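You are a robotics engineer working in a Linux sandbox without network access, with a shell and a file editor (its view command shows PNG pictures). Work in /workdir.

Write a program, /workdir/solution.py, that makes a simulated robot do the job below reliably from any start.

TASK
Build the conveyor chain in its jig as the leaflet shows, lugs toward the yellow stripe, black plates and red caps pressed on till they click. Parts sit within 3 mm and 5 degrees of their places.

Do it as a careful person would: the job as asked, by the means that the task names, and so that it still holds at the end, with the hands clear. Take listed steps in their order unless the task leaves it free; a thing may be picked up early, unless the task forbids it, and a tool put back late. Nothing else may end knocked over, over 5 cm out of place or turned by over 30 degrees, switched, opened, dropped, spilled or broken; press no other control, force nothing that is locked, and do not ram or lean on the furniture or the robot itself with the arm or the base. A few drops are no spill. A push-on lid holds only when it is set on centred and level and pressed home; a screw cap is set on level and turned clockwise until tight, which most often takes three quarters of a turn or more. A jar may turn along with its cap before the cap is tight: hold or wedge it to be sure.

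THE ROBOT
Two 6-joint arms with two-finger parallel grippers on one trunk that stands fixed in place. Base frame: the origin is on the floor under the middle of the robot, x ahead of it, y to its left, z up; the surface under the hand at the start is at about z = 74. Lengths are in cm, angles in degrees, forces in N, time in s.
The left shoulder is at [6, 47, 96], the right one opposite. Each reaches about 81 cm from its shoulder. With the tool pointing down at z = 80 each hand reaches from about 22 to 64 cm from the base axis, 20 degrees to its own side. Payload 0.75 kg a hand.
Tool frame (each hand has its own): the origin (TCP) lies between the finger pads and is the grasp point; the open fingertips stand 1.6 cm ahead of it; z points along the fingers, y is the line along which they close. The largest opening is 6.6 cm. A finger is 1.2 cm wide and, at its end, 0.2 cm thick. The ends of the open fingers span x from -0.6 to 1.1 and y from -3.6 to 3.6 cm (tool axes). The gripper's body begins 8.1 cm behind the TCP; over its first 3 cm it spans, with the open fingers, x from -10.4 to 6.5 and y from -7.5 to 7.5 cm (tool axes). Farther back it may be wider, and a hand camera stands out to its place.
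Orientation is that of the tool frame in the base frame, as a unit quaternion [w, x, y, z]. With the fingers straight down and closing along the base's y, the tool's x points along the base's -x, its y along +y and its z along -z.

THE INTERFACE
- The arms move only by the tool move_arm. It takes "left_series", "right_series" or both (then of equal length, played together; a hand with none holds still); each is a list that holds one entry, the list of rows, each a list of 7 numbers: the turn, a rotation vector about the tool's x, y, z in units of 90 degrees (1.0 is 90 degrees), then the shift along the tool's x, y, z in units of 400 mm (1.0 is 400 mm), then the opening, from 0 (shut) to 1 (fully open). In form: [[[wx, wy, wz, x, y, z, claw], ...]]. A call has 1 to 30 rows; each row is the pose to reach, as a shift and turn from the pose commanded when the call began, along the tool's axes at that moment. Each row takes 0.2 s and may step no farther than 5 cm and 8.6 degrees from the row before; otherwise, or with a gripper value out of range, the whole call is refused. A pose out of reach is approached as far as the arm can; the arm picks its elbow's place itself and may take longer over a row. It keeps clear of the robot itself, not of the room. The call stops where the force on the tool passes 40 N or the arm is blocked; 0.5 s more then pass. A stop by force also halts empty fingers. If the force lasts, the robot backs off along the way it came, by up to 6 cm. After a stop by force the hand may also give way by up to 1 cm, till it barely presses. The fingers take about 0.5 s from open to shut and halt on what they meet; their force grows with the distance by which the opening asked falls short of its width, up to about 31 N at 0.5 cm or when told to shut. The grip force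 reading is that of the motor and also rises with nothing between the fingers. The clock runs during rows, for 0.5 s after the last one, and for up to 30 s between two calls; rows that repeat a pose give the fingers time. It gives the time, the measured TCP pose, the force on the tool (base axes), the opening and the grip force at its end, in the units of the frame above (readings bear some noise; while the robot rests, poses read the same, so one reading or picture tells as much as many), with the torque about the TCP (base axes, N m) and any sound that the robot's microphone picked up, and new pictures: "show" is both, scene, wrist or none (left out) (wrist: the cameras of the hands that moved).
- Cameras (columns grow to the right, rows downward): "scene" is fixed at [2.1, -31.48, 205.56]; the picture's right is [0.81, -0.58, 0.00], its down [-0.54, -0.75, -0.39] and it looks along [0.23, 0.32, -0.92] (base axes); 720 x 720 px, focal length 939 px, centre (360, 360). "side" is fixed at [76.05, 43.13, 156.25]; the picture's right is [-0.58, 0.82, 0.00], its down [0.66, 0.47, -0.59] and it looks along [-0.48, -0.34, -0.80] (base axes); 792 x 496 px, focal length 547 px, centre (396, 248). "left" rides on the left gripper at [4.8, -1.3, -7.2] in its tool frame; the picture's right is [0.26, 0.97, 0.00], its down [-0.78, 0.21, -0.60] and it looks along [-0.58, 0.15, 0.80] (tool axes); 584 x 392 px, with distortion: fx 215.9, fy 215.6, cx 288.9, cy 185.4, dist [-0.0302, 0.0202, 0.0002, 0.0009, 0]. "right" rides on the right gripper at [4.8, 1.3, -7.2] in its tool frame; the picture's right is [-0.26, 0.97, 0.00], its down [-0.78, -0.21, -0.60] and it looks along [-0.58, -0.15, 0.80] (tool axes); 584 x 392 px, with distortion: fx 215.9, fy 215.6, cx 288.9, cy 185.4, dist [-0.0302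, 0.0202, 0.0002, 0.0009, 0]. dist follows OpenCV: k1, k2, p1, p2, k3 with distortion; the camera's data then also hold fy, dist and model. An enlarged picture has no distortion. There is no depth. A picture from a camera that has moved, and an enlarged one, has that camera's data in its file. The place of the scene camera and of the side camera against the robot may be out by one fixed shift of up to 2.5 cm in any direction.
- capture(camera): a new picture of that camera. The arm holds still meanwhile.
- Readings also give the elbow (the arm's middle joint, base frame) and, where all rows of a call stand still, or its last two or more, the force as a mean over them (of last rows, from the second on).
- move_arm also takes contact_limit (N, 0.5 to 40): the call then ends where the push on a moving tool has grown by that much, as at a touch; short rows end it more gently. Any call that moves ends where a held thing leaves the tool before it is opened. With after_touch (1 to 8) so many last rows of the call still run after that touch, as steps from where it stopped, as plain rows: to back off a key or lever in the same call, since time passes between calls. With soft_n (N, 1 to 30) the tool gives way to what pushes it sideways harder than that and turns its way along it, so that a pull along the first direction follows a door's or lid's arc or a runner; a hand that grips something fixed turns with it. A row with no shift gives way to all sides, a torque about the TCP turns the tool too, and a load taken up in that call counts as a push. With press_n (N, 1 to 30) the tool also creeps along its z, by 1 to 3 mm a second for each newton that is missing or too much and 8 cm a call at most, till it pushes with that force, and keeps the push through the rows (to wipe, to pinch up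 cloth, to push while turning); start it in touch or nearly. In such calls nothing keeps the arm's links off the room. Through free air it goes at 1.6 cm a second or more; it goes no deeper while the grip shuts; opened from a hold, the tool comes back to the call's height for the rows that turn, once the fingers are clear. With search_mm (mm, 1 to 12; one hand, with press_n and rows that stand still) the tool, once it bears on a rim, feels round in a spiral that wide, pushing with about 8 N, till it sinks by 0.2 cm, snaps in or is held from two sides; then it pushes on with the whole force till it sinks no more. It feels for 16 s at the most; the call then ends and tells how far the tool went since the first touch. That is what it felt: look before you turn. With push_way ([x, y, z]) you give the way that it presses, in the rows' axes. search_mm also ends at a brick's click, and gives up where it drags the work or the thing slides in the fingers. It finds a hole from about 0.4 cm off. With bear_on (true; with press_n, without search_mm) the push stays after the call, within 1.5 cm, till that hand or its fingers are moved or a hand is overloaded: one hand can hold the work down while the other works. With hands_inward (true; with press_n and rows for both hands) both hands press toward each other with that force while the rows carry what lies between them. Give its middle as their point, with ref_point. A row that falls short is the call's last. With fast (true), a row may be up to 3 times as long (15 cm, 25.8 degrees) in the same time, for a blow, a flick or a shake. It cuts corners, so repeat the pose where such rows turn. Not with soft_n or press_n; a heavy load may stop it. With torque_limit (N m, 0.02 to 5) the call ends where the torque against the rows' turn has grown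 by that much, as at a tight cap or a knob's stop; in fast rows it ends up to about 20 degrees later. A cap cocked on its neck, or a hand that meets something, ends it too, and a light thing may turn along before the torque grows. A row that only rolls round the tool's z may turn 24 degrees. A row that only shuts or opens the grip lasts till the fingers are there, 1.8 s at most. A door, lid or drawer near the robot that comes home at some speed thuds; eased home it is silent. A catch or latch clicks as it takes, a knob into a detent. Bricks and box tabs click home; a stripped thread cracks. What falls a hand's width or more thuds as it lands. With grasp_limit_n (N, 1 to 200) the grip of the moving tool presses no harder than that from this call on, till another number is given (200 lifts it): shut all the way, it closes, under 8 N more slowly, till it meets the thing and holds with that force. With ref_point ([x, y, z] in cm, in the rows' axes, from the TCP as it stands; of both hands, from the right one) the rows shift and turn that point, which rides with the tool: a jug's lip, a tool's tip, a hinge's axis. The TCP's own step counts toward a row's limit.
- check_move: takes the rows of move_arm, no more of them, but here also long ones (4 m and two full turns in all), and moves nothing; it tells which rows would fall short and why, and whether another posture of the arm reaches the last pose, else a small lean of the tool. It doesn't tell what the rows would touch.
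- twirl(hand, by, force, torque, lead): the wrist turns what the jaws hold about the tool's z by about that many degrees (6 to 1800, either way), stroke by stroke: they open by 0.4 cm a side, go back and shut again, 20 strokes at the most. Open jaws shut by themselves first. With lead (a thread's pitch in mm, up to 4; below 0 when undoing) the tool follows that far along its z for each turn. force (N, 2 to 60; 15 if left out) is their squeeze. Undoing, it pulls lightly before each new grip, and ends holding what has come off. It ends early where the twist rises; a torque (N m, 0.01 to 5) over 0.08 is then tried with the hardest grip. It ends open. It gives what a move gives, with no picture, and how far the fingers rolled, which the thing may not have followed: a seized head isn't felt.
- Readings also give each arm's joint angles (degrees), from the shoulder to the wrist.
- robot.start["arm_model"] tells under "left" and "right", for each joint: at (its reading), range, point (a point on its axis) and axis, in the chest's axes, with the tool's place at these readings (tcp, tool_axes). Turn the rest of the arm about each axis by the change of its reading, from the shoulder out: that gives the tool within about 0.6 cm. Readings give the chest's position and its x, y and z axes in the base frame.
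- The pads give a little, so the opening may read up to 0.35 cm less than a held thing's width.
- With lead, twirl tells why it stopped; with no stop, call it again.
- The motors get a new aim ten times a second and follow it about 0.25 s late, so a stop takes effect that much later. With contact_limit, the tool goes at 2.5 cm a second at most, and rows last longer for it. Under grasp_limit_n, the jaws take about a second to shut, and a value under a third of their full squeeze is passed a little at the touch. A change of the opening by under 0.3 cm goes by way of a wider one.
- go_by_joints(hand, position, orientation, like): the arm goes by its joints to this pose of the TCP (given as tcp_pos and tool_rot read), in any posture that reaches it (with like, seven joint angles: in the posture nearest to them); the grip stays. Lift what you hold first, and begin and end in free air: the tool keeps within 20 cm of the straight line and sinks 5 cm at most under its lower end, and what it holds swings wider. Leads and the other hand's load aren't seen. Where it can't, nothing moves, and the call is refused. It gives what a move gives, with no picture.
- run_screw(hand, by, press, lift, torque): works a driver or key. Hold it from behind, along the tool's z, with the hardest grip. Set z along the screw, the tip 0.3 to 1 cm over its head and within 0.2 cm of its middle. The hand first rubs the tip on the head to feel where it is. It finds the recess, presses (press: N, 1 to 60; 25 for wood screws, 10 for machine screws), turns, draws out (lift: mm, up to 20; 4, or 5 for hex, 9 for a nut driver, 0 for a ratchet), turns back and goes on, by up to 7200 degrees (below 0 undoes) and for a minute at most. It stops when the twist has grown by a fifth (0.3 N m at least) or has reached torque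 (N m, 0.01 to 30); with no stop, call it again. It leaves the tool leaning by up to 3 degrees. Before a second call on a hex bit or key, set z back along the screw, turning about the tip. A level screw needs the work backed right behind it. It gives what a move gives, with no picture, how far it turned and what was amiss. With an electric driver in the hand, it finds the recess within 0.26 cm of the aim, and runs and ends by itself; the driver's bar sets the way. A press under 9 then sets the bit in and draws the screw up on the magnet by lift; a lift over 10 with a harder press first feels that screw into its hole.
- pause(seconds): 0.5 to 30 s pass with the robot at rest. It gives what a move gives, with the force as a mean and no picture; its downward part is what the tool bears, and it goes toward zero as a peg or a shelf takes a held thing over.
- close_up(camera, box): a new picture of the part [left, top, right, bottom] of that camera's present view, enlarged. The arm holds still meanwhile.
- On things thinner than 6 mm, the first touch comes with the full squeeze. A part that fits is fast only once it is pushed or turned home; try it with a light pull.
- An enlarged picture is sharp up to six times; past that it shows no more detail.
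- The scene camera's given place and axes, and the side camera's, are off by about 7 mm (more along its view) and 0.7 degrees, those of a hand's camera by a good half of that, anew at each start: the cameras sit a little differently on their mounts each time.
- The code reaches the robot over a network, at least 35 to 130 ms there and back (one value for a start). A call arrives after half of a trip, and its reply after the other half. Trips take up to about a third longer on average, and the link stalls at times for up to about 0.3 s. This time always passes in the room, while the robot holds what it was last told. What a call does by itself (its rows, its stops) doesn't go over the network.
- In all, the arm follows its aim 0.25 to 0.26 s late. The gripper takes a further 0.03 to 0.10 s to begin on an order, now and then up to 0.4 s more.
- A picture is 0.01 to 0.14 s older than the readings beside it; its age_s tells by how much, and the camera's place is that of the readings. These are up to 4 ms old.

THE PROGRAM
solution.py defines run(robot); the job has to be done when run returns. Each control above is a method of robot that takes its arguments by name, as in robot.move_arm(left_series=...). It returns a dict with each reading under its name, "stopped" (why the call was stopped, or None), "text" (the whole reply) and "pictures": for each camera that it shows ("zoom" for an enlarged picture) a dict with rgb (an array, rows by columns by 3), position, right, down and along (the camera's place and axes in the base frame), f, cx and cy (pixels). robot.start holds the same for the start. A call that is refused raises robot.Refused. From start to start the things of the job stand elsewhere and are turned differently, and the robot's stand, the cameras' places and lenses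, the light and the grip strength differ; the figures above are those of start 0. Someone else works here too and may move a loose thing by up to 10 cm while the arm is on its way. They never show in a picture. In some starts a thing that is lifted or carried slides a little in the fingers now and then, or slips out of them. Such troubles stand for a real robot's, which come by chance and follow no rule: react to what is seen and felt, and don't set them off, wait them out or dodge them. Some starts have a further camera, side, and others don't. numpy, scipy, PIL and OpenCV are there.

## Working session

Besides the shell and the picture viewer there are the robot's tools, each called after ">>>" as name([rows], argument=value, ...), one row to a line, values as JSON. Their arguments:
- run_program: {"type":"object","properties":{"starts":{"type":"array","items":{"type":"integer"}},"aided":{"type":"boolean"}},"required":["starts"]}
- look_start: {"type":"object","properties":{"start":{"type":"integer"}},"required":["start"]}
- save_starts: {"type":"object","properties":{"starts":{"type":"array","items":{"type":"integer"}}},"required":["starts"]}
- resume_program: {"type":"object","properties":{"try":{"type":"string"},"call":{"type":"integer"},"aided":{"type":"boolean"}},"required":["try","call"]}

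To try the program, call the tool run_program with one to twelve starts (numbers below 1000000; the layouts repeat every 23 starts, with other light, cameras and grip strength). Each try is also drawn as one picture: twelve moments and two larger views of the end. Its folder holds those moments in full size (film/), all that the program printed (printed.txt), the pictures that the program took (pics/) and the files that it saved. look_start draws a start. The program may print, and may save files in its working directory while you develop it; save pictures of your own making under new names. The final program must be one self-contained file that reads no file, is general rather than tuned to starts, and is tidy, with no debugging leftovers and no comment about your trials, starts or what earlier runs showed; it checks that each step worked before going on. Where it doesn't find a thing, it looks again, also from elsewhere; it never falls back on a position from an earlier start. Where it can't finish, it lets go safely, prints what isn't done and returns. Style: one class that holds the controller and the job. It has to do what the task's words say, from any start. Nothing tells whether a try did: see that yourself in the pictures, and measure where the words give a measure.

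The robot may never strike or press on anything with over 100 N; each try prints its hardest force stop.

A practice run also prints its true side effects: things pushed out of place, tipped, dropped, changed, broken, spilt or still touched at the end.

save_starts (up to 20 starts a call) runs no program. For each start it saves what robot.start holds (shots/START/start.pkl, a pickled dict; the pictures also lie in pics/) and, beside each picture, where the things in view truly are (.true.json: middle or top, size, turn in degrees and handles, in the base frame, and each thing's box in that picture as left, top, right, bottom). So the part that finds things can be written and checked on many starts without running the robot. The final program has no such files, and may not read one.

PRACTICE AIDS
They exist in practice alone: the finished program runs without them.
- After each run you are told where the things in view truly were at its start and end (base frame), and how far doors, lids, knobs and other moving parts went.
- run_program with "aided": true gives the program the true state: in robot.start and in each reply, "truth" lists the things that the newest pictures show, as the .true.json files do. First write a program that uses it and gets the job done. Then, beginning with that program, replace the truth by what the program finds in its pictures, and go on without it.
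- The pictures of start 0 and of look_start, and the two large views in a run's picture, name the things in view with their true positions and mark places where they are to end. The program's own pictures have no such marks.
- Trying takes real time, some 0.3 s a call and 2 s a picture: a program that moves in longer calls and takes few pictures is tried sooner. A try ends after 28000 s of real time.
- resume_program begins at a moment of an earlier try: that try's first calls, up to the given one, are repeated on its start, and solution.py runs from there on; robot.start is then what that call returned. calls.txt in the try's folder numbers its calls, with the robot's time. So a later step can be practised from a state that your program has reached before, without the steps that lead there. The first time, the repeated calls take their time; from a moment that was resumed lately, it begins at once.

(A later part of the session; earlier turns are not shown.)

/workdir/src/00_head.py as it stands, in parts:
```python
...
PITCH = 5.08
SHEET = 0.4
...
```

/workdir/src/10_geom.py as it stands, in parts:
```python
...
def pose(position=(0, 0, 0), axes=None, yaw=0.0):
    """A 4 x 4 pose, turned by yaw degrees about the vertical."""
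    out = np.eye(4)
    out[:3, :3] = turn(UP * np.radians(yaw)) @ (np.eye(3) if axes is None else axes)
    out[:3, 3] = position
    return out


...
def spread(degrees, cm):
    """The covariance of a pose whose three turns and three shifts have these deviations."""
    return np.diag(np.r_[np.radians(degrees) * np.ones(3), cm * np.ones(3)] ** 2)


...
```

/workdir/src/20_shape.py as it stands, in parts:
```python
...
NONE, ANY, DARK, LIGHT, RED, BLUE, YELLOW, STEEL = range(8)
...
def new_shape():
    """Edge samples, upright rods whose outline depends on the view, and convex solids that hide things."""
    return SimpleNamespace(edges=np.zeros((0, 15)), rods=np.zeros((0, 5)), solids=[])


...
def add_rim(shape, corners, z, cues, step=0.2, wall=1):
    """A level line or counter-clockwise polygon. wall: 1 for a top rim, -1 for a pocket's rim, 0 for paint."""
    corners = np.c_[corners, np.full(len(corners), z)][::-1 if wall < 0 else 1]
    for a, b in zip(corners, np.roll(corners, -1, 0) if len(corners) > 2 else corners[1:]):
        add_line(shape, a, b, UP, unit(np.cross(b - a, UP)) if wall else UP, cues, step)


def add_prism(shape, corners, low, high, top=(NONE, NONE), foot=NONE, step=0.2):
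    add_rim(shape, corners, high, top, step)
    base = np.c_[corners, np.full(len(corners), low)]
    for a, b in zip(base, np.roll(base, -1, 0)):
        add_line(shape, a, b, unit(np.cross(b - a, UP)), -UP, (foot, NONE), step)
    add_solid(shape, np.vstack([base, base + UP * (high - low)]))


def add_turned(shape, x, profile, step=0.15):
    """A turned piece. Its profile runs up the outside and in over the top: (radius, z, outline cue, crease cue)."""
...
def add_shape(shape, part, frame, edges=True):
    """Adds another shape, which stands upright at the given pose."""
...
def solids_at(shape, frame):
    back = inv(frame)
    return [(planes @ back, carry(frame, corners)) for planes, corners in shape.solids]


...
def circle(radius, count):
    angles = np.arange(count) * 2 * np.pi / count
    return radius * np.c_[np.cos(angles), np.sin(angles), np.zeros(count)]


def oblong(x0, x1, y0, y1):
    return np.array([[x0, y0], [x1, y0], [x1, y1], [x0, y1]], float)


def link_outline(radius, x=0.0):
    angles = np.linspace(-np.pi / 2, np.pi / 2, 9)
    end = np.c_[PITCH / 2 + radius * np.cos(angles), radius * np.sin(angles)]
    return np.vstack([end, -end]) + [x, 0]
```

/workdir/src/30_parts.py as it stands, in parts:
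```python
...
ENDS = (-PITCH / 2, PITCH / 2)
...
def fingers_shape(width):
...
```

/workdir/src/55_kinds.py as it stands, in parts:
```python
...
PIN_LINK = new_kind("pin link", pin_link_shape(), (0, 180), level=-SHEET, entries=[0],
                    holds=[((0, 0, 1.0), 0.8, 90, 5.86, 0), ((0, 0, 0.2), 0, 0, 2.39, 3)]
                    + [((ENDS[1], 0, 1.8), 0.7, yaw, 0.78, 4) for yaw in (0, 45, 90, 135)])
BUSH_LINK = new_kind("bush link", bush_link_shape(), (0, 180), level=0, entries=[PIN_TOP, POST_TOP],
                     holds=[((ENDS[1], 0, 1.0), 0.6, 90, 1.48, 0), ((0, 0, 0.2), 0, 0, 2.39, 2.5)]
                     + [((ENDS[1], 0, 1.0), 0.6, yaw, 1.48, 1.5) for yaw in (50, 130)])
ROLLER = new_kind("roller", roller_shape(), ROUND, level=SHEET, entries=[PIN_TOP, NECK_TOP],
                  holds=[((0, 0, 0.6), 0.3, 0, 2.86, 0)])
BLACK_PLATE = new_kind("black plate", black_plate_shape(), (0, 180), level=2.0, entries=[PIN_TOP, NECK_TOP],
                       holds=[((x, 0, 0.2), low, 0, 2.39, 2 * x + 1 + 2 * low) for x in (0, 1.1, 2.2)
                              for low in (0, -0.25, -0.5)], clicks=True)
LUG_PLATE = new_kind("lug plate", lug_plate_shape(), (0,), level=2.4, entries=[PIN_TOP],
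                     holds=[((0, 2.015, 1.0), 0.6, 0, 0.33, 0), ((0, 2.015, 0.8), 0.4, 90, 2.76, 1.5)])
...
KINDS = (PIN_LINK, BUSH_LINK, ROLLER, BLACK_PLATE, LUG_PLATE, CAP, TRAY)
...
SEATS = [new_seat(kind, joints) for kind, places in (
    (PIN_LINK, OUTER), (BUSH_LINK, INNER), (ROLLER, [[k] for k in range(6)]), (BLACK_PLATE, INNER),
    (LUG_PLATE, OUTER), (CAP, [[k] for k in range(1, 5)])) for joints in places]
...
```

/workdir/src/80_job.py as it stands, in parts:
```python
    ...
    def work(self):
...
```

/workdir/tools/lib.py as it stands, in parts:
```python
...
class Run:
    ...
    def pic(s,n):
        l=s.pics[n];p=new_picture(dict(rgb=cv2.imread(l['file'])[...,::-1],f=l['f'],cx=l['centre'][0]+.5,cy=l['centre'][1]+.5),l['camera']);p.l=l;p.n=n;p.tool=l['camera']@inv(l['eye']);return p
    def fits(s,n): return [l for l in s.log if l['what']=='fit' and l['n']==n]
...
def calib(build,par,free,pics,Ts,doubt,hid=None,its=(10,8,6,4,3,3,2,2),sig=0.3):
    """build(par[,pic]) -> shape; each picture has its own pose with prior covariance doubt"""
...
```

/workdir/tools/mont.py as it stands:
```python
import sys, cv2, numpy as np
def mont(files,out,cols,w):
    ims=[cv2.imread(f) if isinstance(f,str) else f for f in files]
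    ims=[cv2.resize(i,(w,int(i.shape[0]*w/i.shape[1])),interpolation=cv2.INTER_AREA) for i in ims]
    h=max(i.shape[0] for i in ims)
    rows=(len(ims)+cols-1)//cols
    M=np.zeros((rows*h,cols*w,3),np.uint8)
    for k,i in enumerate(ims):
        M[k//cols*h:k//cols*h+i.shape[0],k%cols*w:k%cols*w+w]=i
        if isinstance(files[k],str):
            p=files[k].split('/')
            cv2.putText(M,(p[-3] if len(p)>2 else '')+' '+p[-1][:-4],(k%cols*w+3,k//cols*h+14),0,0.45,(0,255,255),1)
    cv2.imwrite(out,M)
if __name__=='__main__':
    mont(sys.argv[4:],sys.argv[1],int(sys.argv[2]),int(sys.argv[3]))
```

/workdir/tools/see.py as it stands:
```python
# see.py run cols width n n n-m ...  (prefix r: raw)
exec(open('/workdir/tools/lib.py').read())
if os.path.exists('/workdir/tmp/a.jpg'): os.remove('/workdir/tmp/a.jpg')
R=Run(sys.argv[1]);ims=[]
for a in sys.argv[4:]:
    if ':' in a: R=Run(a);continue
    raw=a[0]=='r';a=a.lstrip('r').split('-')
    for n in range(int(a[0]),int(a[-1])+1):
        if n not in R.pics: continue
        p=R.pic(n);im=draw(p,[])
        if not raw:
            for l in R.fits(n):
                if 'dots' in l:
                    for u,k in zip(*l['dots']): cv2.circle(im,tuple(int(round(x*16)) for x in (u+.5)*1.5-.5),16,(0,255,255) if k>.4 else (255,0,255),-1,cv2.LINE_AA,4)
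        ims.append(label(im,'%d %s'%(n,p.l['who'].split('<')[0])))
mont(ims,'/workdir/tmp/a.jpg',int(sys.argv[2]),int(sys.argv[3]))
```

>>> run_program(starts=[0], aided=true)

```text
start 0: the program ran to its end; ended at 1133 s after 809 calls; force stops 0; side effects: chain cap2 is still touched; picture: runs/016_start0/film.png
truly, at the start (base frame, cm): pin link middle [53.6, 12.6, 76.1], turned -33.0 degrees; lug plate middle [35.9, -24.3, 76.4], turned -100.0 degrees; pin link middle [25.2, 14.3, 76.1], turned 56.0 degrees; lug plate middle [43.3, -25.7, 76.4], turned -103.0 degrees; bush link middle [31.3, 41.1, 75.2], turned -93.0 degrees; bush link middle [30.5, 30.4, 75.2], turned -94.0 degrees; bush link middle [24.2, 37.9, 75.2], turned -80.0 degrees; white chain roller middle [34.1, -13.8, 74.8], turned -100.0 degrees; white chain roller middle [49.0, 19.1, 74.8], turned -102.0 degrees; white chain roller middle [30.9, -8.3, 74.8], turned 50.0 degrees; white chain roller middle [35.5, 17.4, 74.8], turned 45.0 degrees; white chain roller middle [52.6, -28.6, 74.8], turned -93.0 degrees; white chain roller middle [26.2, -2.1, 74.8], turned 130.0 degrees; red pin cap middle [30.3, 5.8, 74.6], turned -44.0 degrees; red pin cap middle [53.8, -23.7, 74.6], turned -129.0 degrees; red pin cap middle [24.8, -36.3, 74.6], turned -121.0 degrees
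truly, at the end (base frame, cm): pin link middle [42.2, -0.4, 77.7], turned 90.0 degrees; lug plate middle [42.7, 9.7, 79.4], turned -90.0 degrees; pin link middle [42.2, 9.7, 77.7], turned -90.0 degrees; lug plate middle [42.7, -0.4, 79.4], turned -90.0 degrees; bush link middle [42.2, 14.8, 77.2], turned 90.0 degrees; bush link middle [42.2, 4.7, 77.2], turned 90.0 degrees; bush link middle [42.2, -5.5, 77.2], turned 90.0 degrees; white chain roller middle [42.2, -2.9, 77.2], turned -11.0 degrees; white chain roller middle [42.2, 12.3, 77.2], turned -114.0 degrees; white chain roller middle [42.2, 2.1, 77.2], turned 120.0 degrees; white chain roller middle [42.3, 17.4, 77.2], turned -88.0 degrees; white chain roller middle [42.2, -8.1, 77.2], turned -60.0 degrees; white chain roller middle [42.2, 7.2, 77.2], turned -120.0 degrees; red pin cap middle [42.2, 12.3, 79.5], turned -15.0 degrees; red pin cap middle [28.0, -10.1, 74.8], turned -51.0 degrees; red pin cap middle [32.1, -38.1, 96.3], turned -131.0 degrees
[2, 3, 6, 3, 2, 4, 2]
137 seated pin link [1, 2]
165 seated pin link [3, 4]
203 seated bush link [0, 1]
236 seated bush link [2, 3]
267 seated bush link [4, 5]
300 seated roller [0]
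325 seated roller [1]
356 seated roller [2]
385 seated roller [3]
410 seated roller [4]
438 seated roller [5]
480 seated black plate [0, 1]
517 seated black plate [2, 3]
557 seated black plate [4, 5]
611 seated lug plate [1, 2]
640 seated lug plate [3, 4]
678 seated cap [1]
707 Trying again: the right arm stopped: stopped in row 19 (right hand): the held thing left the tool; the commanded pose is now the measured one.
734 Trying again: the right arm cannot reach that far.
791 Trying again: the cap did not go on.
795 Trying again: the right arm stopped: out of reach.
797 Trying again: the right arm stopped: out of reach.
799 Trying again: the right arm stopped: out of reach.
801 Trying again: the right arm stopped: out of reach.
803 Trying again: the right arm stopped: out of reach.
805 Trying again: the right arm stopped: out of reach.
807 Trying again: the right arm stopped: out of reach.
Not done: the cap at joints [2] and all steps after it.
calls 809 sim 1133 real 1867 cpu 104
```

```bash
cd /workdir && grep -E "ENTRY|PUSH|SEATED|REPLY" runs/016*/log.txt | cut -c1-150 | head -120
```

```text
[131] ENTRY pin link [1, 2] 0 0 h=-0.27 <0.6 -0.3 -0.1 | 0.03 0.06 0.12> clicks 0
[133] PUSH 3 h=-0.31 clicks 0
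[137] SEATED pin link [1, 2] (-5.10 0.06 -0.30 y179.8 t0.0) [0. 0. 0. 0.]
[159] ENTRY pin link [3, 4] 0 0 h=-0.35 <0.8 0.1 -0.4 | -0.01 0.03 0.05> clicks 0
[161] PUSH 3 h=-0.37 clicks 0
[165] SEATED pin link [3, 4] (5.04 0.03 -0.33 y179.5 t0.0) [0. 0. 0. 0.]
[194] ENTRY bush link [0, 1] 3.7 0 h=3.27 <-0.1 -0.1 -0.2 | -0.01 0.02 3.27> clicks 0
[196] ENTRY bush link [0, 1] 2.0 0 h=1.66 <-1.1 0.1 -0.5 | -0.01 -0.05 1.66> clicks 0
[198] PUSH 3 h=0.18 clicks 0
[203] SEATED bush link [0, 1] (-10.17 -0.00 0.10 y-0.6 t0.0) [ 0.    0.    0.   -0.01]
[229] ENTRY bush link [2, 3] 3.7 0 h=3.29 <0.2 -0.2 0.1 | -0.03 -0.00 3.28> clicks 0
[231] PUSH 3 h=0.14 clicks 0
[236] SEATED bush link [2, 3] (0.04 -0.00 0.00 y-179.6 t0.0) [ 0.    0.    0.05 -0.05]
[258] ENTRY bush link [4, 5] 3.7 0 h=3.41 <0.3 0.0 -0.2 | 0.02 -0.07 3.41> clicks 0
[260] ENTRY bush link [4, 5] 2.0 0 h=1.61 <-0.1 -1.1 0.6 | 0.08 -0.04 1.56> clicks 0
[262] PUSH 3 h=0.34 clicks 0
[267] SEATED bush link [4, 5] (10.18 0.05 0.04 y-179.8 t0.0) [ 0.02 -0.04  0.    0.  ]
[293] ENTRY roller [0] 2.4 0 h=1.97 <0.1 0.2 -0.4 | -0.05 -0.04 1.57> clicks 0
[295] PUSH 3 h=0.48 clicks 0
[300] SEATED roller [0] (-12.78 -0.00 0.46 y-80.3 t0.0) [ 0.01 -0.01]
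[316] ENTRY roller [1] 3.7 0 h=3.18 <0.0 0.3 -0.0 | -0.03 -0.08 2.78> clicks 0
[318] ENTRY roller [1] 2.4 0 h=1.93 <-0.1 0.0 0.1 | -0.11 -0.04 1.53> clicks 0
[320] PUSH 3 h=0.40 clicks 0
[325] SEATED roller [1] (-7.67 -0.04 0.39 y-75.1 t0.0) [ 0.04 -0.01]
[347] ENTRY roller [2] 3.7 0 h=3.22 <0.0 0.2 -0.1 | -0.15 -0.06 2.82> clicks 0
[349] ENTRY roller [2] 2.4 0 h=1.93 <0.2 -0.2 -0.0 | -0.11 0.04 1.53> clicks 0
[351] PUSH 3 h=0.40 clicks 0
[356] SEATED roller [2] (-2.58 -0.03 0.42 y80.0 t0.0) [ 0.03 -0.05]
[376] ENTRY roller [3] 3.7 0 h=3.25 <-0.1 0.1 -0.1 | -0.01 -0.01 2.85> clicks 0
[378] ENTRY roller [3] 2.4 0 h=1.83 <0.1 -0.1 -0.1 | 0.01 0.04 1.43> clicks 0
[380] PUSH 3 h=0.37 clicks 0
[385] SEATED roller [3] (2.59 -0.04 0.39 y134.8 t0.0) [-0.02 -0.05]
[401] ENTRY roller [4] 3.7 0 h=3.19 <0.0 -0.2 0.1 | -0.10 -0.06 2.79> clicks 0
[403] ENTRY roller [4] 2.4 0 h=2.00 <0.3 -0.0 0.0 | -0.01 0.07 1.60> clicks 0
[405] PUSH 3 h=1.57 clicks 0
[410] SEATED roller [4] (7.66 -0.01 1.54 y144.6 t13.0) [-0.03 -0.02]
[431] ENTRY roller [5] 2.4 0 h=1.90 <0.2 -0.2 -0.0 | -0.05 0.00 1.50> clicks 0
[433] PUSH 3 h=0.50 clicks 0
[438] SEATED roller [5] (12.72 -0.01 0.38 y140.1 t0.0) [ 0.   -0.01]
[463] ENTRY black plate [0, 1] 3.7 0 h=3.24 <0.2 -0.3 0.1 | -0.12 0.12 1.22> clicks 0
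[464] REPLY None {'heard': 'snap'}
[465] ENTRY black plate [0, 1] 2.4 0 h=2.06 <0.9 0.2 -0.4 | 0.01 -0.00 0.05> clicks 0
[467] PUSH 4 h=2.05 clicks 0
[469] PUSH 10 h=2.05 clicks 0
[471] PUSH 16 h=2.06 clicks 0
[473] PUSH 22 h=2.06 clicks 0
[475] PUSH 28 h=2.05 clicks 0
[480] SEATED black plate [0, 1] (-10.14 0.08 2.08 y-179.5 t0.0) [ 0.01 -0.01  0.09  0.02]
[500] ENTRY black plate [2, 3] 3.7 0 h=3.19 <0.7 0.1 -0.2 | -0.10 -0.03 1.18> clicks 0
[501] REPLY None {'heard': 'snap'}
[502] ENTRY black plate [2, 3] 2.4 0 h=2.00 <-0.4 0.1 -0.0 | 0.00 0.02 -0.01> clicks 0
[504] PUSH 4 h=1.95 clicks 0
[506] PUSH 10 h=1.95 clicks 0
[508] PUSH 16 h=1.95 clicks 0
[510] PUSH 22 h=1.95 clicks 0
[512] PUSH 28 h=1.92 clicks 0
[517] SEATED black plate [2, 3] (-0.07 -0.03 1.96 y-179.9 t0.0) [-0.12 -0.09 -0.18 -0.13]
[540] ENTRY black plate [4, 5] 3.7 0 h=3.16 <0.2 -0.2 -0.4 | -0.09 0.06 1.15> clicks 0
[542] ENTRY black plate [4, 5] 2.4 0 h=2.29 <0.7 1.2 -0.7 | 0.04 0.02 0.24> clicks 0
[543] REPLY None {'heard': 'snap'}
[544] PUSH 4 h=2.18 clicks 0
[546] PUSH 10 h=2.19 clicks 0
[548] PUSH 16 h=2.24 clicks 0
[550] PUSH 22 h=2.19 clicks 0
[552] PUSH 28 h=2.15 clicks 0
[557] SEATED black plate [4, 5] (10.06 0.07 2.17 y-179.7 t0.0) [-0.05 -0.06  0.   -0.01]
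[604] ENTRY lug plate [1, 2] 3.7 0 h=3.35 <0.0 -0.5 0.1 | -0.09 0.00 0.93> clicks 0
[606] PUSH 3 h=2.58 clicks 0
[611] SEATED lug plate [1, 2] (-5.08 0.02 2.50 y0.0 t0.0) [ 0.09  0.02 -0.13 -0.07]
[633] ENTRY lug plate [3, 4] 3.7 0 h=3.22 <-0.0 -0.2 -0.2 | -0.08 0.01 0.81> clicks 0
[635] PUSH 3 h=2.42 clicks 0
[640] SEATED lug plate [3, 4] (4.95 0.00 2.40 y0.1 t0.0) [-0.19 -0.11 -0.05 -0.06]
[663] ENTRY cap [1] 3.7 0 h=3.25 <-0.2 -0.2 0.4 | -0.05 -0.04 0.45> clicks 0
[665] PUSH 4 h=2.88 clicks 0
[666] REPLY None {'heard': 'snap'}
[667] PUSH 10 h=2.77 clicks 0
[669] PUSH 16 h=2.76 clicks 0
[671] PUSH 22 h=2.76 clicks 0
[673] PUSH 28 h=2.75 clicks 0
[678] SEATED cap [1] (-7.64 0.01 2.85 y-79.7 t0.0) [ 0.09 -0.03]
[696] ENTRY cap [2] 3.7 0 h=3.54 <0.2 0.1 0.0 | -0.10 0.00 0.74> clicks 0
[698] ENTRY cap [2] 3.7 1 h=3.45 <0.3 0.0 -0.3 | -0.01 0.02 0.65> clicks 0
[699] REPLY None {'heard': 'snap'}
[700] PUSH 4 h=2.80 clicks 0
[702] PUSH 10 h=2.80 clicks 0
[704] PUSH 16 h=2.81 clicks 0
[706] PUSH 22 h=2.81 clicks 0
[707] REPLY stopped in row 19 (right hand): the held thing left the tool; the commanded pose is now the measured one {'stopped in row 19 (right hand)'
[734] ENTRY cap [2] 3.7 0 h=4.79 <30.3 27.9 -2.4 | 0.15 -0.24 1.99> clicks 0
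[771] ENTRY cap [2] 3.7 0 h=4.05 <0.5 0.7 0.1 | -0.19 0.14 1.25> clicks 0
[773] ENTRY cap [2] 3.7 1 h=4.06 <0.4 0.6 0.1 | -0.18 0.20 1.26> clicks 0
[775] ENTRY cap [2] 3.7 2 h=4.04 <0.7 0.6 0.2 | -0.23 0.30 1.24> clicks 0
[777] ENTRY cap [2] 3.7 3 h=4.05 <0.5 0.4 0.0 | -0.18 0.21 1.25> clicks 0
[779] ENTRY cap [2] 3.7 4 h=4.03 <0.5 0.4 0.3 | -0.18 0.15 1.23> clicks 0
[781] ENTRY cap [2] 3.7 5 h=4.03 <0.6 0.7 0.2 | -0.14 0.26 1.23> clicks 0
[783] ENTRY cap [2] 3.7 6 h=4.02 <0.6 0.4 0.2 | -0.17 0.36 1.22> clicks 0
[785] ENTRY cap [2] 3.7 7 h=4.01 <0.5 0.4 0.1 | -0.22 0.32 1.21> clicks 0
[787] ENTRY cap [2] 3.7 8 h=3.99 <0.4 0.4 0.1 | -0.17 0.13 1.19> clicks 0
[789] ENTRY cap [2] 3.7 9 h=4.00 <0.8 0.4 0.2 | -0.09 0.13 1.20> clicks 0
[791] ENTRY cap [2] 3.7 10 h=4.00 <0.4 0.5 0.1 | -0.08 0.19 1.20> clicks 0
[795] REPLY None {'right hand out of reach, approached as far as the arm can': "row 3 (row 3: the arm would meet the robot's body; short by 0.9 cm and
[797] REPLY None {'right hand out of reach, approached as far as the arm can': "row 5 (row 5: the arm would meet the robot's body; short by 0.5 cm and
[799] REPLY None {'right hand out of reach, approached as far as the arm can': "row 5 (row 5: the arm would meet the robot's body; short by 1.7 cm and
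[801] REPLY None {'right hand out of reach, approached as far as the arm can': "row 4 (row 4: the arm would meet the robot's body; short by 1.6 cm and
[803] REPLY None {'right hand out of reach, approached as far as the arm can': "row 4 (row 4: the arm would meet the robot's body; short by 1.5 cm and
[805] REPLY None {'right hand out of reach, approached as far as the arm can': "row 4 (row 4: the arm would meet the robot's body; short by 1.5 cm and
[807] REPLY None {'right hand out of reach, approached as far as the arm can': "row 4 (row 4: the arm would meet the robot's body; short by 1.5 cm and
```

```bash
cd /workdir
python3 - <<'EOF'
exec(open('/workdir/tools/lib.py').read())
R=Run('016')
print([(n,l['study'],l['side'][0],round(R.fits(n)[-1]['score'],2)) for n,l in R.pics.items() if 'study' in l])
EOF
python3 tools/see.py 016 3 520 408 509-510 553-556 559-563 644 665
```

```text
[(168, 2, 'l', 0.78), (170, 2, 'l', 0.81), (172, 2, 'l', 0.79), (175, 2, 'l', 0.77), (270, 5, 'l', 0.76), (272, 5, 'l', 0.78), (274, 5, 'l', 0.81), (277, 5, 'l', 0.76), (440, 11, 'r', 0.57), (442, 11, 'r', 0.61), (559, 14, 'l', 0.57), (561, 14, 'l', 0.61), (563, 14, 'l', 0.7), (566, 14, 'l', 0.64), (642, 16, 'r', 0.62), (644, 16, 'r', 0.7)]
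```

View /workdir/tmp/a.jpg

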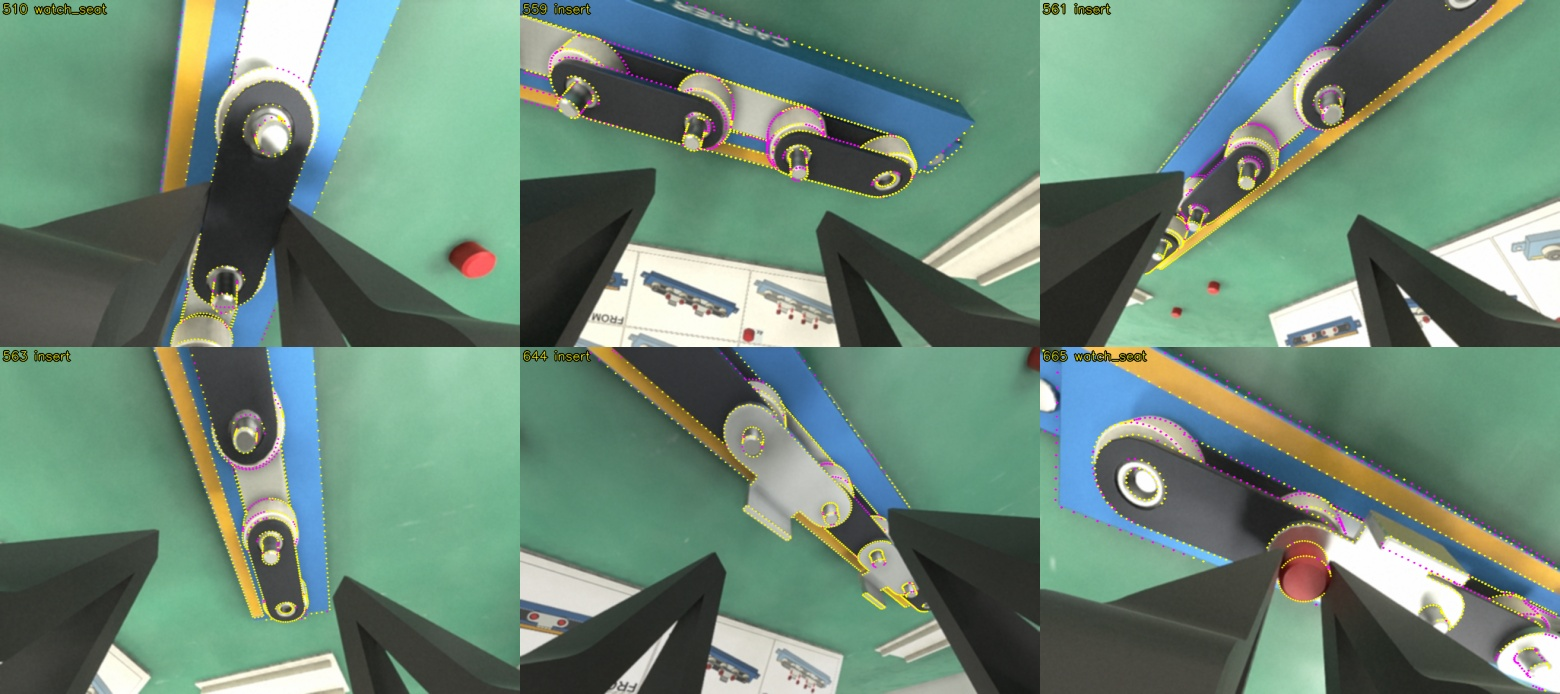

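```bash
cd /workdir && cat > tmp/k1.py <<'EOF'
exec(open('/workdir/tools/lib.py').read())
R=Run('016')
def build(p,n):
    s=new_shape();O=link_outline(p.R)
    add_prism(s,oblong(-p.L,p.L,-p.W,p.W),-p.H,0,(BLUE,NONE),BLUE,.4)
    s.edges=s.edges[(s.edges[:,1]<2)|(s.edges[:,2]<-.5)]
    add_rim(s,oblong(-p.sl,p.sl,p.s0,p.s1),p.sz,(YELLOW,YELLOW),.3,wall=0)
    for side in(-1,1):
        add_rim(s,link_outline(p.pocket,side*PITCH),0,(ANY,ANY),wall=-1)
        add_turned(s,side*2.5*PITCH,[(.385,0,NONE,NONE),(.385,p.post-.08,ANY,ANY),(.3,p.post,NONE,NONE),(0,p.post,NONE,NONE)])
    for seat in SEATS[:n]:
        t=new_shape();k=seat.kind;z=0
        if k is PIN_LINK:
            add_prism(t,O,-.4,p.z0,(LIGHT,LIGHT))
            for x in ENDS: add_turned(t,x,[(p.pr,0,NONE,NONE),(p.pr,p.pin-.09,ANY,ANY),(.3,p.pin,NONE,NONE),(0,p.pin,NONE,NONE)])
        elif k is BUSH_LINK:
            add_prism(t,link_outline(p.Rb),0,p.z1,(DARK,NONE),DARK)
            for x in ENDS: add_turned(t,x,[(p.br,SHEET,NONE,NONE),(p.br,p.bh,ANY,LIGHT),(p.nr,2.01,NONE,NONE),(p.nr,p.nh,LIGHT,LIGHT),(.57,p.nh+.07,NONE,NONE),(.47,p.nh+.07,NONE,NONE),(p.bore,p.nh2,LIGHT,LIGHT),(p.bore,0,NONE,NONE)])
        elif k is ROLLER: t=k.shape;z=p.zr
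        elif k is BLACK_PLATE:
            add_prism(t,link_outline(p.Rb),p.zp0,p.zp,(DARK,NONE),DARK)
            for x in ENDS: add_rim(t,circle(p.hole,24)[:,:2]+[x,0],p.zp,(DARK,NONE),wall=-1)
        elif k is LUG_PLATE: t=k.shape;z=p.zl
        else: t=k.shape;z=p.zc
        add_shape(s,t,pose(((np.mean(seat.joints)-2.5)*PITCH,0,z)))
    return s
par=dict(R=1.195,Rb=1.195,L=16,W=2.975,H=2,sl=15.54,s0=2.1,s1=2.958,sz=.01,pocket=1.26,post=2,z0=0,pr=.39,pin=3.7,z1=.4,br=.742,bh=1.95,nr=.63,nh=2.32,nh2=2.32,bore=.42,zr=.4,zp0=2,zp=2.4,hole=.675,zl=2.4,zc=2.8)
pics=[];hid=[];Ts=[]
for n,l in R.pics.items():
    if n<680 and('study' in l or l['who'].startswith('look_at_jig') or l['who'].startswith('watch_seat<line_up')) and l['built'] not in (10,11):
        p=R.pic(n);p.key=l['built'];h=solids_at(fingers_shape(l['width']),p.tool)
        if l['held']: h+=solids_at(next(k for k in KINDS if k.name==l['held'][0]).shape,p.tool@l['held'][1])
        pics.append(p);hid.append(h);Ts.append([f for f in R.fits(n) if f['name']=='jig'][-1]['pose'])
print(len(pics))
par,Ts=calib(build,par,list(par),pics,Ts,spread(1,.5),hid,its=(8,6,4,3,3,2,2),sig=.1)
pickle.dump((par,Ts,[p.n for p in pics]),open('/workdir/tmp/k1.pkl','wb'))
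EOF
time python3 tmp/k1.py
```

```text
58
R=1.192(0.001) Rb=1.184(0.001) L=15.961(0.005) W=2.977(0.002) H=1.958(0.018) sl=15.501(0.007) s0=2.094(0.001) s1=2.925(0.001) sz=0.026(0.004) pocket=1.216(0.001) post=1.964(0.009) z0=-0.018(0.004) pr=0.387(0.001) pin=3.699(0.004) z1=0.391(0.007) br=0.746(0.001) bh=1.964(0.005) nr=0.629(0.001) nh=2.342(0.005) nh2=2.357(0.006) bore=0.446(0.002) zr=0.392(0.005) zp0=2.082(0.007) zp=2.419(0.006) hole=0.640(0.003) zl=2.432(0.007) zc=2.800(0.100) score [0.78 0.78 0.82 0.74 0.74 0.76 0.81 0.72 0.67 0.7  0.69 0.87 0.75 0.83 0.85 0.82 0.83 0.79 0.82 0.77 0.82 0.81 0.81 0.82 0.82 0.86 0.82 0.81 0.83 0.79 0.74 0.73 0.76 0.74 0.73 0.72 0.73 0.76 0.72
 0.76 0.76 0.81 0.85 0.83 0.79 0.79 0.74 0.73 0.81 0.75 0.66 0.6  0.68 0.59 0.73 0.77 0.71 0.65]
real	1m59.521s
user	1m43.776s
sys	0m0.802s
```

```bash
cd /workdir && wc -l src/*.py && cat src/00_head.py src/10_geom.py src/20_shape.py src/30_parts.py
```

```text
   21 src/00_head.py
   66 src/10_geom.py
  112 src/20_shape.py
  126 src/30_parts.py
  160 src/40_fit.py
   46 src/45_search.py
  119 src/50_arm.py
   82 src/55_kinds.py
  241 src/60_class.py
   62 src/65_scan.py
   58 src/70_plan.py
  149 src/75_handle.py
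   99 src/80_job.py
 1341 total
"""Builds the conveyor chain in its jig. Lengths are in cm."""
from contextlib import suppress
from itertools import product
from types import SimpleNamespace

import cv2
import numpy as np
from numpy.linalg import inv, norm
from scipy.spatial import ConvexHull
from scipy.spatial.transform import Rotation

TABLE = 74.0
WORK_AREA = np.array([[17.0, -50.0], [80.0, 62.0]])
PITCH = 5.08
SHEET = 0.4
JIG_HEIGHT = 2.0
FULL_OPENING = 6.6
FINGERTIP = 1.6
EDGE_NOISE = 1.5


# ---------------------------------------------------------------- poses

UP = np.array([0.0, 0.0, 1.0])


def unit(v):
    return v / (norm(v, axis=-1, keepdims=True) + 1e-12)


def turn(vector):
    """Rotation matrix of a rotation vector in radians."""
    return cv2.Rodrigues(np.array(vector, float))[0]


def turn_of(matrix):
    return Rotation.from_matrix(matrix).as_rotvec()


def pose(position=(0, 0, 0), axes=None, yaw=0.0):
    """A 4 x 4 pose, turned by yaw degrees about the vertical."""
    out = np.eye(4)
    out[:3, :3] = turn(UP * np.radians(yaw)) @ (np.eye(3) if axes is None else axes)
    out[:3, 3] = position
    return out


def carry(frame, points):
    return np.asarray(points, float) @ frame[:3, :3].T + frame[:3, 3]


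def shifted(frame, by):
    return pose(by) @ frame


def nudged(frame, step, pivot):
    """The frame turned by step[:3] about the pivot, then shifted by step[3:]."""
    axes = turn(step[:3])
    return pose(pivot - axes @ pivot + step[3:], axes) @ frame


def gap(goal, frame):
    """The turn and the shift that take the frame to the goal."""
    return np.r_[turn_of(goal[:3, :3] @ frame[:3, :3].T), goal[:3, 3] - frame[:3, 3]]


def yaw_of(frame):
    return np.degrees(np.arctan2(frame[1, 0], frame[0, 0]))


def tilt_of(frame):
    return np.degrees(np.arccos(np.clip(frame[2, 2], -1, 1)))


def wrap(degrees, period=360.0):
    return (degrees + period / 2) % period - period / 2


def spread(degrees, cm):
    """The covariance of a pose whose three turns and three shifts have these deviations."""
    return np.diag(np.r_[np.radians(degrees) * np.ones(3), cm * np.ones(3)] ** 2)


def least_at(costs):
    return np.unravel_index(costs.argmin(), costs.shape)


# ---------------------------------------------------------------- edge models

# What an edge looks like: how log(r, g, b) changes on leaving the face that it bounds.
NONE, ANY, DARK, LIGHT, RED, BLUE, YELLOW, STEEL = range(8)
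CUES = unit(np.array([[0, 0, 0], [0, 0, 0], [0.3, 1, 0.7], [-1, -0.4, -0.6], [-1, 0.7, 0.3],
                      [0.2, 0.8, -1], [-1, -0.2, 1], [-0.1, 0.8, -1]]))


def new_shape():
    """Edge samples, upright rods whose outline depends on the view, and convex solids that hide things."""
    return SimpleNamespace(edges=np.zeros((0, 15)), rods=np.zeros((0, 5)), solids=[])


def add_edge(shape, points, tangent, face, other, cues, lift=0.0):
    """Samples of an edge that has `face` on its left. The cues are for it as an outline and as a crease."""
    rows = np.zeros((len(points), 15))
    rows[:, 0:3], rows[:, 3:6], rows[:, 6:9], rows[:, 9:12] = points, tangent, face, other
    rows[:, 12:14], rows[:, 14] = cues, lift
    shape.edges = np.vstack([shape.edges, rows])


def add_line(shape, a, b, face, other, cues, step=0.2):
    a, b = np.array(a, float), np.array(b, float)
    count = int(norm(b - a) / step + 0.77)
    if count and max(cues):
        add_edge(shape, a + np.outer((np.arange(count) + 0.5) / count, b - a), unit(b - a), face, other, cues)


def add_solid(shape, corners):
    planes = ConvexHull(corners).equations
    planes = planes[np.unique(planes.round(4) + 0.0, axis=0, return_index=True)[1]]
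    shape.solids.append((planes, np.array(corners, float)))


def add_rim(shape, corners, z, cues, step=0.2, wall=1):
    """A level line or counter-clockwise polygon. wall: 1 for a top rim, -1 for a pocket's rim, 0 for paint."""
    corners = np.c_[corners, np.full(len(corners), z)][::-1 if wall < 0 else 1]
    for a, b in zip(corners, np.roll(corners, -1, 0) if len(corners) > 2 else corners[1:]):
        add_line(shape, a, b, UP, unit(np.cross(b - a, UP)) if wall else UP, cues, step)


def add_prism(shape, corners, low, high, top=(NONE, NONE), foot=NONE, step=0.2):
    add_rim(shape, corners, high, top, step)
    base = np.c_[corners, np.full(len(corners), low)]
    for a, b in zip(base, np.roll(base, -1, 0)):
        add_line(shape, a, b, unit(np.cross(b - a, UP)), -UP, (foot, NONE), step)
    add_solid(shape, np.vstack([base, base + UP * (high - low)]))


def add_turned(shape, x, profile, step=0.15):
    """A turned piece. Its profile runs up the outside and in over the top: (radius, z, outline cue, crease cue)."""
    centre = np.array([x, 0.0, 0.0])
    top = max(point[1] for point in profile)
    path = np.array([(0.0, profile[0][1])] + [point[:2] for point in profile])
    normals = unit(np.diff(path, axis=0))[:, ::-1] * [1, -1]
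    for (radius, z, *cues), below, above, after in zip(profile, normals, normals[1:], profile[1:]):
        if max(cues):
            out = circle(1.0, max(16, 4 * int(1.57 * radius / step + 0.77)))
            along = np.cross(UP, out)
            faces = [out * n[0] + UP * n[1] for n in (above, below)]
            if above[0] < -0.01:
                add_edge(shape, centre + out * radius + UP * z, -along, *faces[::-1], cues, top - z)
            else:
                add_edge(shape, centre + out * radius + UP * z, along, *faces, cues)
        if above[0] > 0.99:
            heights = np.linspace(z + 0.1, after[1] - 0.1, int((after[1] - z) / step + 0.27))
            if cues[0] or after[2]:
                shape.rods = np.vstack([shape.rods] + [[x, 0, h, radius, after[2] or cues[0]] for h in heights])
            ring = centre + circle(radius, 12)
            add_solid(shape, np.vstack([ring + UP * z, ring + UP * after[1]]))


def add_shape(shape, part, frame, edges=True):
    """Adds another shape, which stands upright at the given pose."""
    if edges:
        rows, rods = part.edges.copy(), part.rods.copy()
        rows[:, :12] = (rows[:, :12].reshape(-1, 3) @ frame[:3, :3].T).reshape(-1, 12)
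        rows[:, :3] += frame[:3, 3]
        rods[:, :3] = carry(frame, rods[:, :3])
        shape.edges, shape.rods = np.vstack([shape.edges, rows]), np.vstack([shape.rods, rods])
    shape.solids += solids_at(part, frame)


def solids_at(shape, frame):
    back = inv(frame)
    return [(planes @ back, carry(frame, corners)) for planes, corners in shape.solids]


def clearance(points, solids):
    """About how far each point is from the nearest solid or the room beneath one."""
    least = np.full(np.shape(points)[:-1], np.inf)
    for planes, _ in solids:
        planes = planes[planes[:, 2] > -0.7]
        least = np.minimum(least, (points @ planes[:, :3].T + planes[:, 3]).max(-1))
    return least


def circle(radius, count):
    angles = np.arange(count) * 2 * np.pi / count
    return radius * np.c_[np.cos(angles), np.sin(angles), np.zeros(count)]


def oblong(x0, x1, y0, y1):
    return np.array([[x0, y0], [x1, y0], [x1, y1], [x0, y1]], float)


def link_outline(radius, x=0.0):
    angles = np.linspace(-np.pi / 2, np.pi / 2, 9)
    end = np.c_[PITCH / 2 + radius * np.cos(angles), radius * np.sin(angles)]
    return np.vstack([end, -end]) + [x, 0]


# ---------------------------------------------------------------- the things of the job

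ENDS = (-PITCH / 2, PITCH / 2)
OUTLINE = link_outline(1.195)
TRAY_OUTLINE = oblong(-8.5, 8.5, -4.42, 4.42)


def pin_link_shape():
    shape = new_shape()
    add_prism(shape, OUTLINE, 0, SHEET, (LIGHT, LIGHT))
    for x in ENDS:
        add_turned(shape, x, [(0.39, SHEET, NONE, NONE), (0.39, 4.01, ANY, ANY), (0.3, 4.1, NONE, NONE),
                              (0, 4.1, NONE, NONE)])
    return shape


def bush_link_shape():
    shape = new_shape()
    add_prism(shape, OUTLINE, 0, SHEET, (DARK, NONE), DARK)
    for x in ENDS:
        add_turned(shape, x, [(0.742, SHEET, NONE, NONE), (0.742, 1.95, ANY, LIGHT), (0.63, 2.01, NONE, NONE),
                              (0.63, 2.32, LIGHT, LIGHT), (0.57, 2.39, NONE, NONE), (0.47, 2.39, NONE, NONE),
                              (0.42, 2.32, LIGHT, LIGHT), (0.42, 0, NONE, NONE)])
    return shape


def roller_shape():
    shape = new_shape()
    add_turned(shape, 0, [(1.43, 0.095, LIGHT, NONE), (1.43, 1.505, LIGHT, LIGHT), (1.335, 1.6, NONE, NONE),
                          (0.872, 1.6, NONE, NONE), (0.772, 1.49, LIGHT, LIGHT), (0.772, 0, NONE, NONE)])
    return shape


def black_plate_shape():
    shape = new_shape()
    add_prism(shape, OUTLINE, 0, SHEET, (DARK, NONE), DARK)
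    for x in ENDS:
        add_rim(shape, circle(0.675, 24)[:, :2] + [x, 0], SHEET, (DARK, NONE), wall=-1)
    return shape


def lug_plate_shape():
    shape = new_shape()
    add_prism(shape, OUTLINE, 0, SHEET, (ANY, ANY))
    for x in ENDS:
        add_rim(shape, circle(0.428, 24)[:, :2] + [x, 0], SHEET, (ANY, ANY), wall=-1)
    add_prism(shape, oblong(-1.38, 1.38, 1.0, 2.18), 0, SHEET + 0.03)
    add_prism(shape, oblong(-1.38, 1.38, 1.85, 2.18), 0, 1.98, (ANY, ANY))
    add_line(shape, (1.38, 1.25, SHEET), (1.38, 1.85, SHEET), UP, (1, 0, 0), (ANY, ANY))
    add_line(shape, (-1.38, 1.85, SHEET), (-1.38, 1.25, SHEET), UP, (-1, 0, 0), (ANY, ANY))
    return shape


def cap_shape():
    shape = new_shape()
    add_turned(shape, 0, [(0.75, 0, RED, NONE), (0.75, 1.01, RED, ANY), (0.6, 1.17, RED, NONE),
                          (0, 1.17, NONE, NONE)], 0.08)
    return shape


def jig_shape():
    """Its origin is the middle of its top, and the stripe lies toward +y."""
    shape = new_shape()
    add_prism(shape, oblong(-16, 16, -2.975, 2.975), -JIG_HEIGHT, 0, (BLUE, NONE), BLUE, 0.4)
    shape.edges = shape.edges[(shape.edges[:, 1] < 2) | (shape.edges[:, 2] < -0.5)]
    add_rim(shape, oblong(-15.54, 15.54, 2.1, 2.958), 0.01, (YELLOW, YELLOW), 0.3, wall=0)
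    for side in (-1, 1):
        add_rim(shape, link_outline(1.26, side * PITCH), 0, (ANY, ANY), wall=-1)
        add_turned(shape, side * 2.5 * PITCH, [(0.385, 0, NONE, NONE), (0.385, 1.92, ANY, ANY),
                                               (0.3, 2.0, NONE, NONE), (0, 2.0, NONE, NONE)])
        add_prism(shape, side * oblong(15, 18.18, -1.17, 1.17), -JIG_HEIGHT, 0.45 - JIG_HEIGHT, (BLUE, NONE), BLUE, 0.3)
    return shape


def tray_shape():
    shape = new_shape()
    add_prism(shape, TRAY_OUTLINE, 0, 0.4, (LIGHT, NONE), LIGHT, 0.3)
    for side in (-1, 1):
        add_prism(shape, side * oblong(-8, 8, 2.98, 3.58), 0.4, 1.4)
    return shape


def leaflet_shape():
    """Its origin is the middle of its bottom edge, and it leans back toward +x."""
    shape = new_shape()
    add_solid(shape, [(x, y, z) for x, z in ((0, -1), (0, 0), (15, 26), (20, -1)) for y in (-21.5, 21.5)])
    return shape


def block_solids(corners, low, high):
    shape = new_shape()
    add_prism(shape, corners, low, high)
    return shape.solids


def finger_point(width, side, across, outer, rise):
    """A point of a finger, `rise` above its tip; across runs from -1 to 1, outer from 0 (the pad) to 1."""
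    return np.array([across * (0.501 + 0.277 * rise) - 0.081 * rise,
                     side * (width / 2 + 0.1 * rise + outer * (0.165 + 0.352 * rise)), FINGERTIP - rise])


def fingers_shape(width):
    shape = new_shape()
    ring = ((-1, 0), (1, 0), (1, 1), (-1, 1))
    for side in (-1, 1):
        tip, middle, root = (np.array([finger_point(width, side, *corner, rise) for corner in ring[::side]])
                             for rise in (0, 3.8, 7.1))
        add_solid(shape, np.vstack([tip, root]))
        faces = unit(np.cross(middle - tip, np.roll(tip, -1, 0) - tip))
        for k in range(4):
            add_line(shape, tip[k], middle[k], faces[k], faces[k - 1], (DARK, NONE), 0.1)
            add_line(shape, tip[k - 1], tip[k], UP, faces[k - 1], (DARK, NONE), 0.06)
    return shape


def hand_points(opening, width):
    """Points on the hand as it shuts from an opening to a width, and the room that each of them needs."""
    points = [finger_point(apart, side, across, outer, rise) for rise in (0, 0.5, 1, 1.6, 2.4, 3.4, 4.6, 6, 8)
              for apart, outer in ((width + 0.1, 0), ((width + opening) / 2, 0.5), (opening, 1))
              for side in (-1, 1) for across in (-1, 0, 1)]
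    points += [(x, y * side, z) for side in (-1, 0, 1)
               for x, y, z in ((6.5, 3, -7.2), (2.5, 7.5, -8.1), (-2.5, 7.5, -8.1), (-6.5, 3, -8.1), (-10.4, 3, -8.1))]
    points = np.array(points)
    return points, 0.3 + 0.15 * (FINGERTIP - points[:, 2])
```

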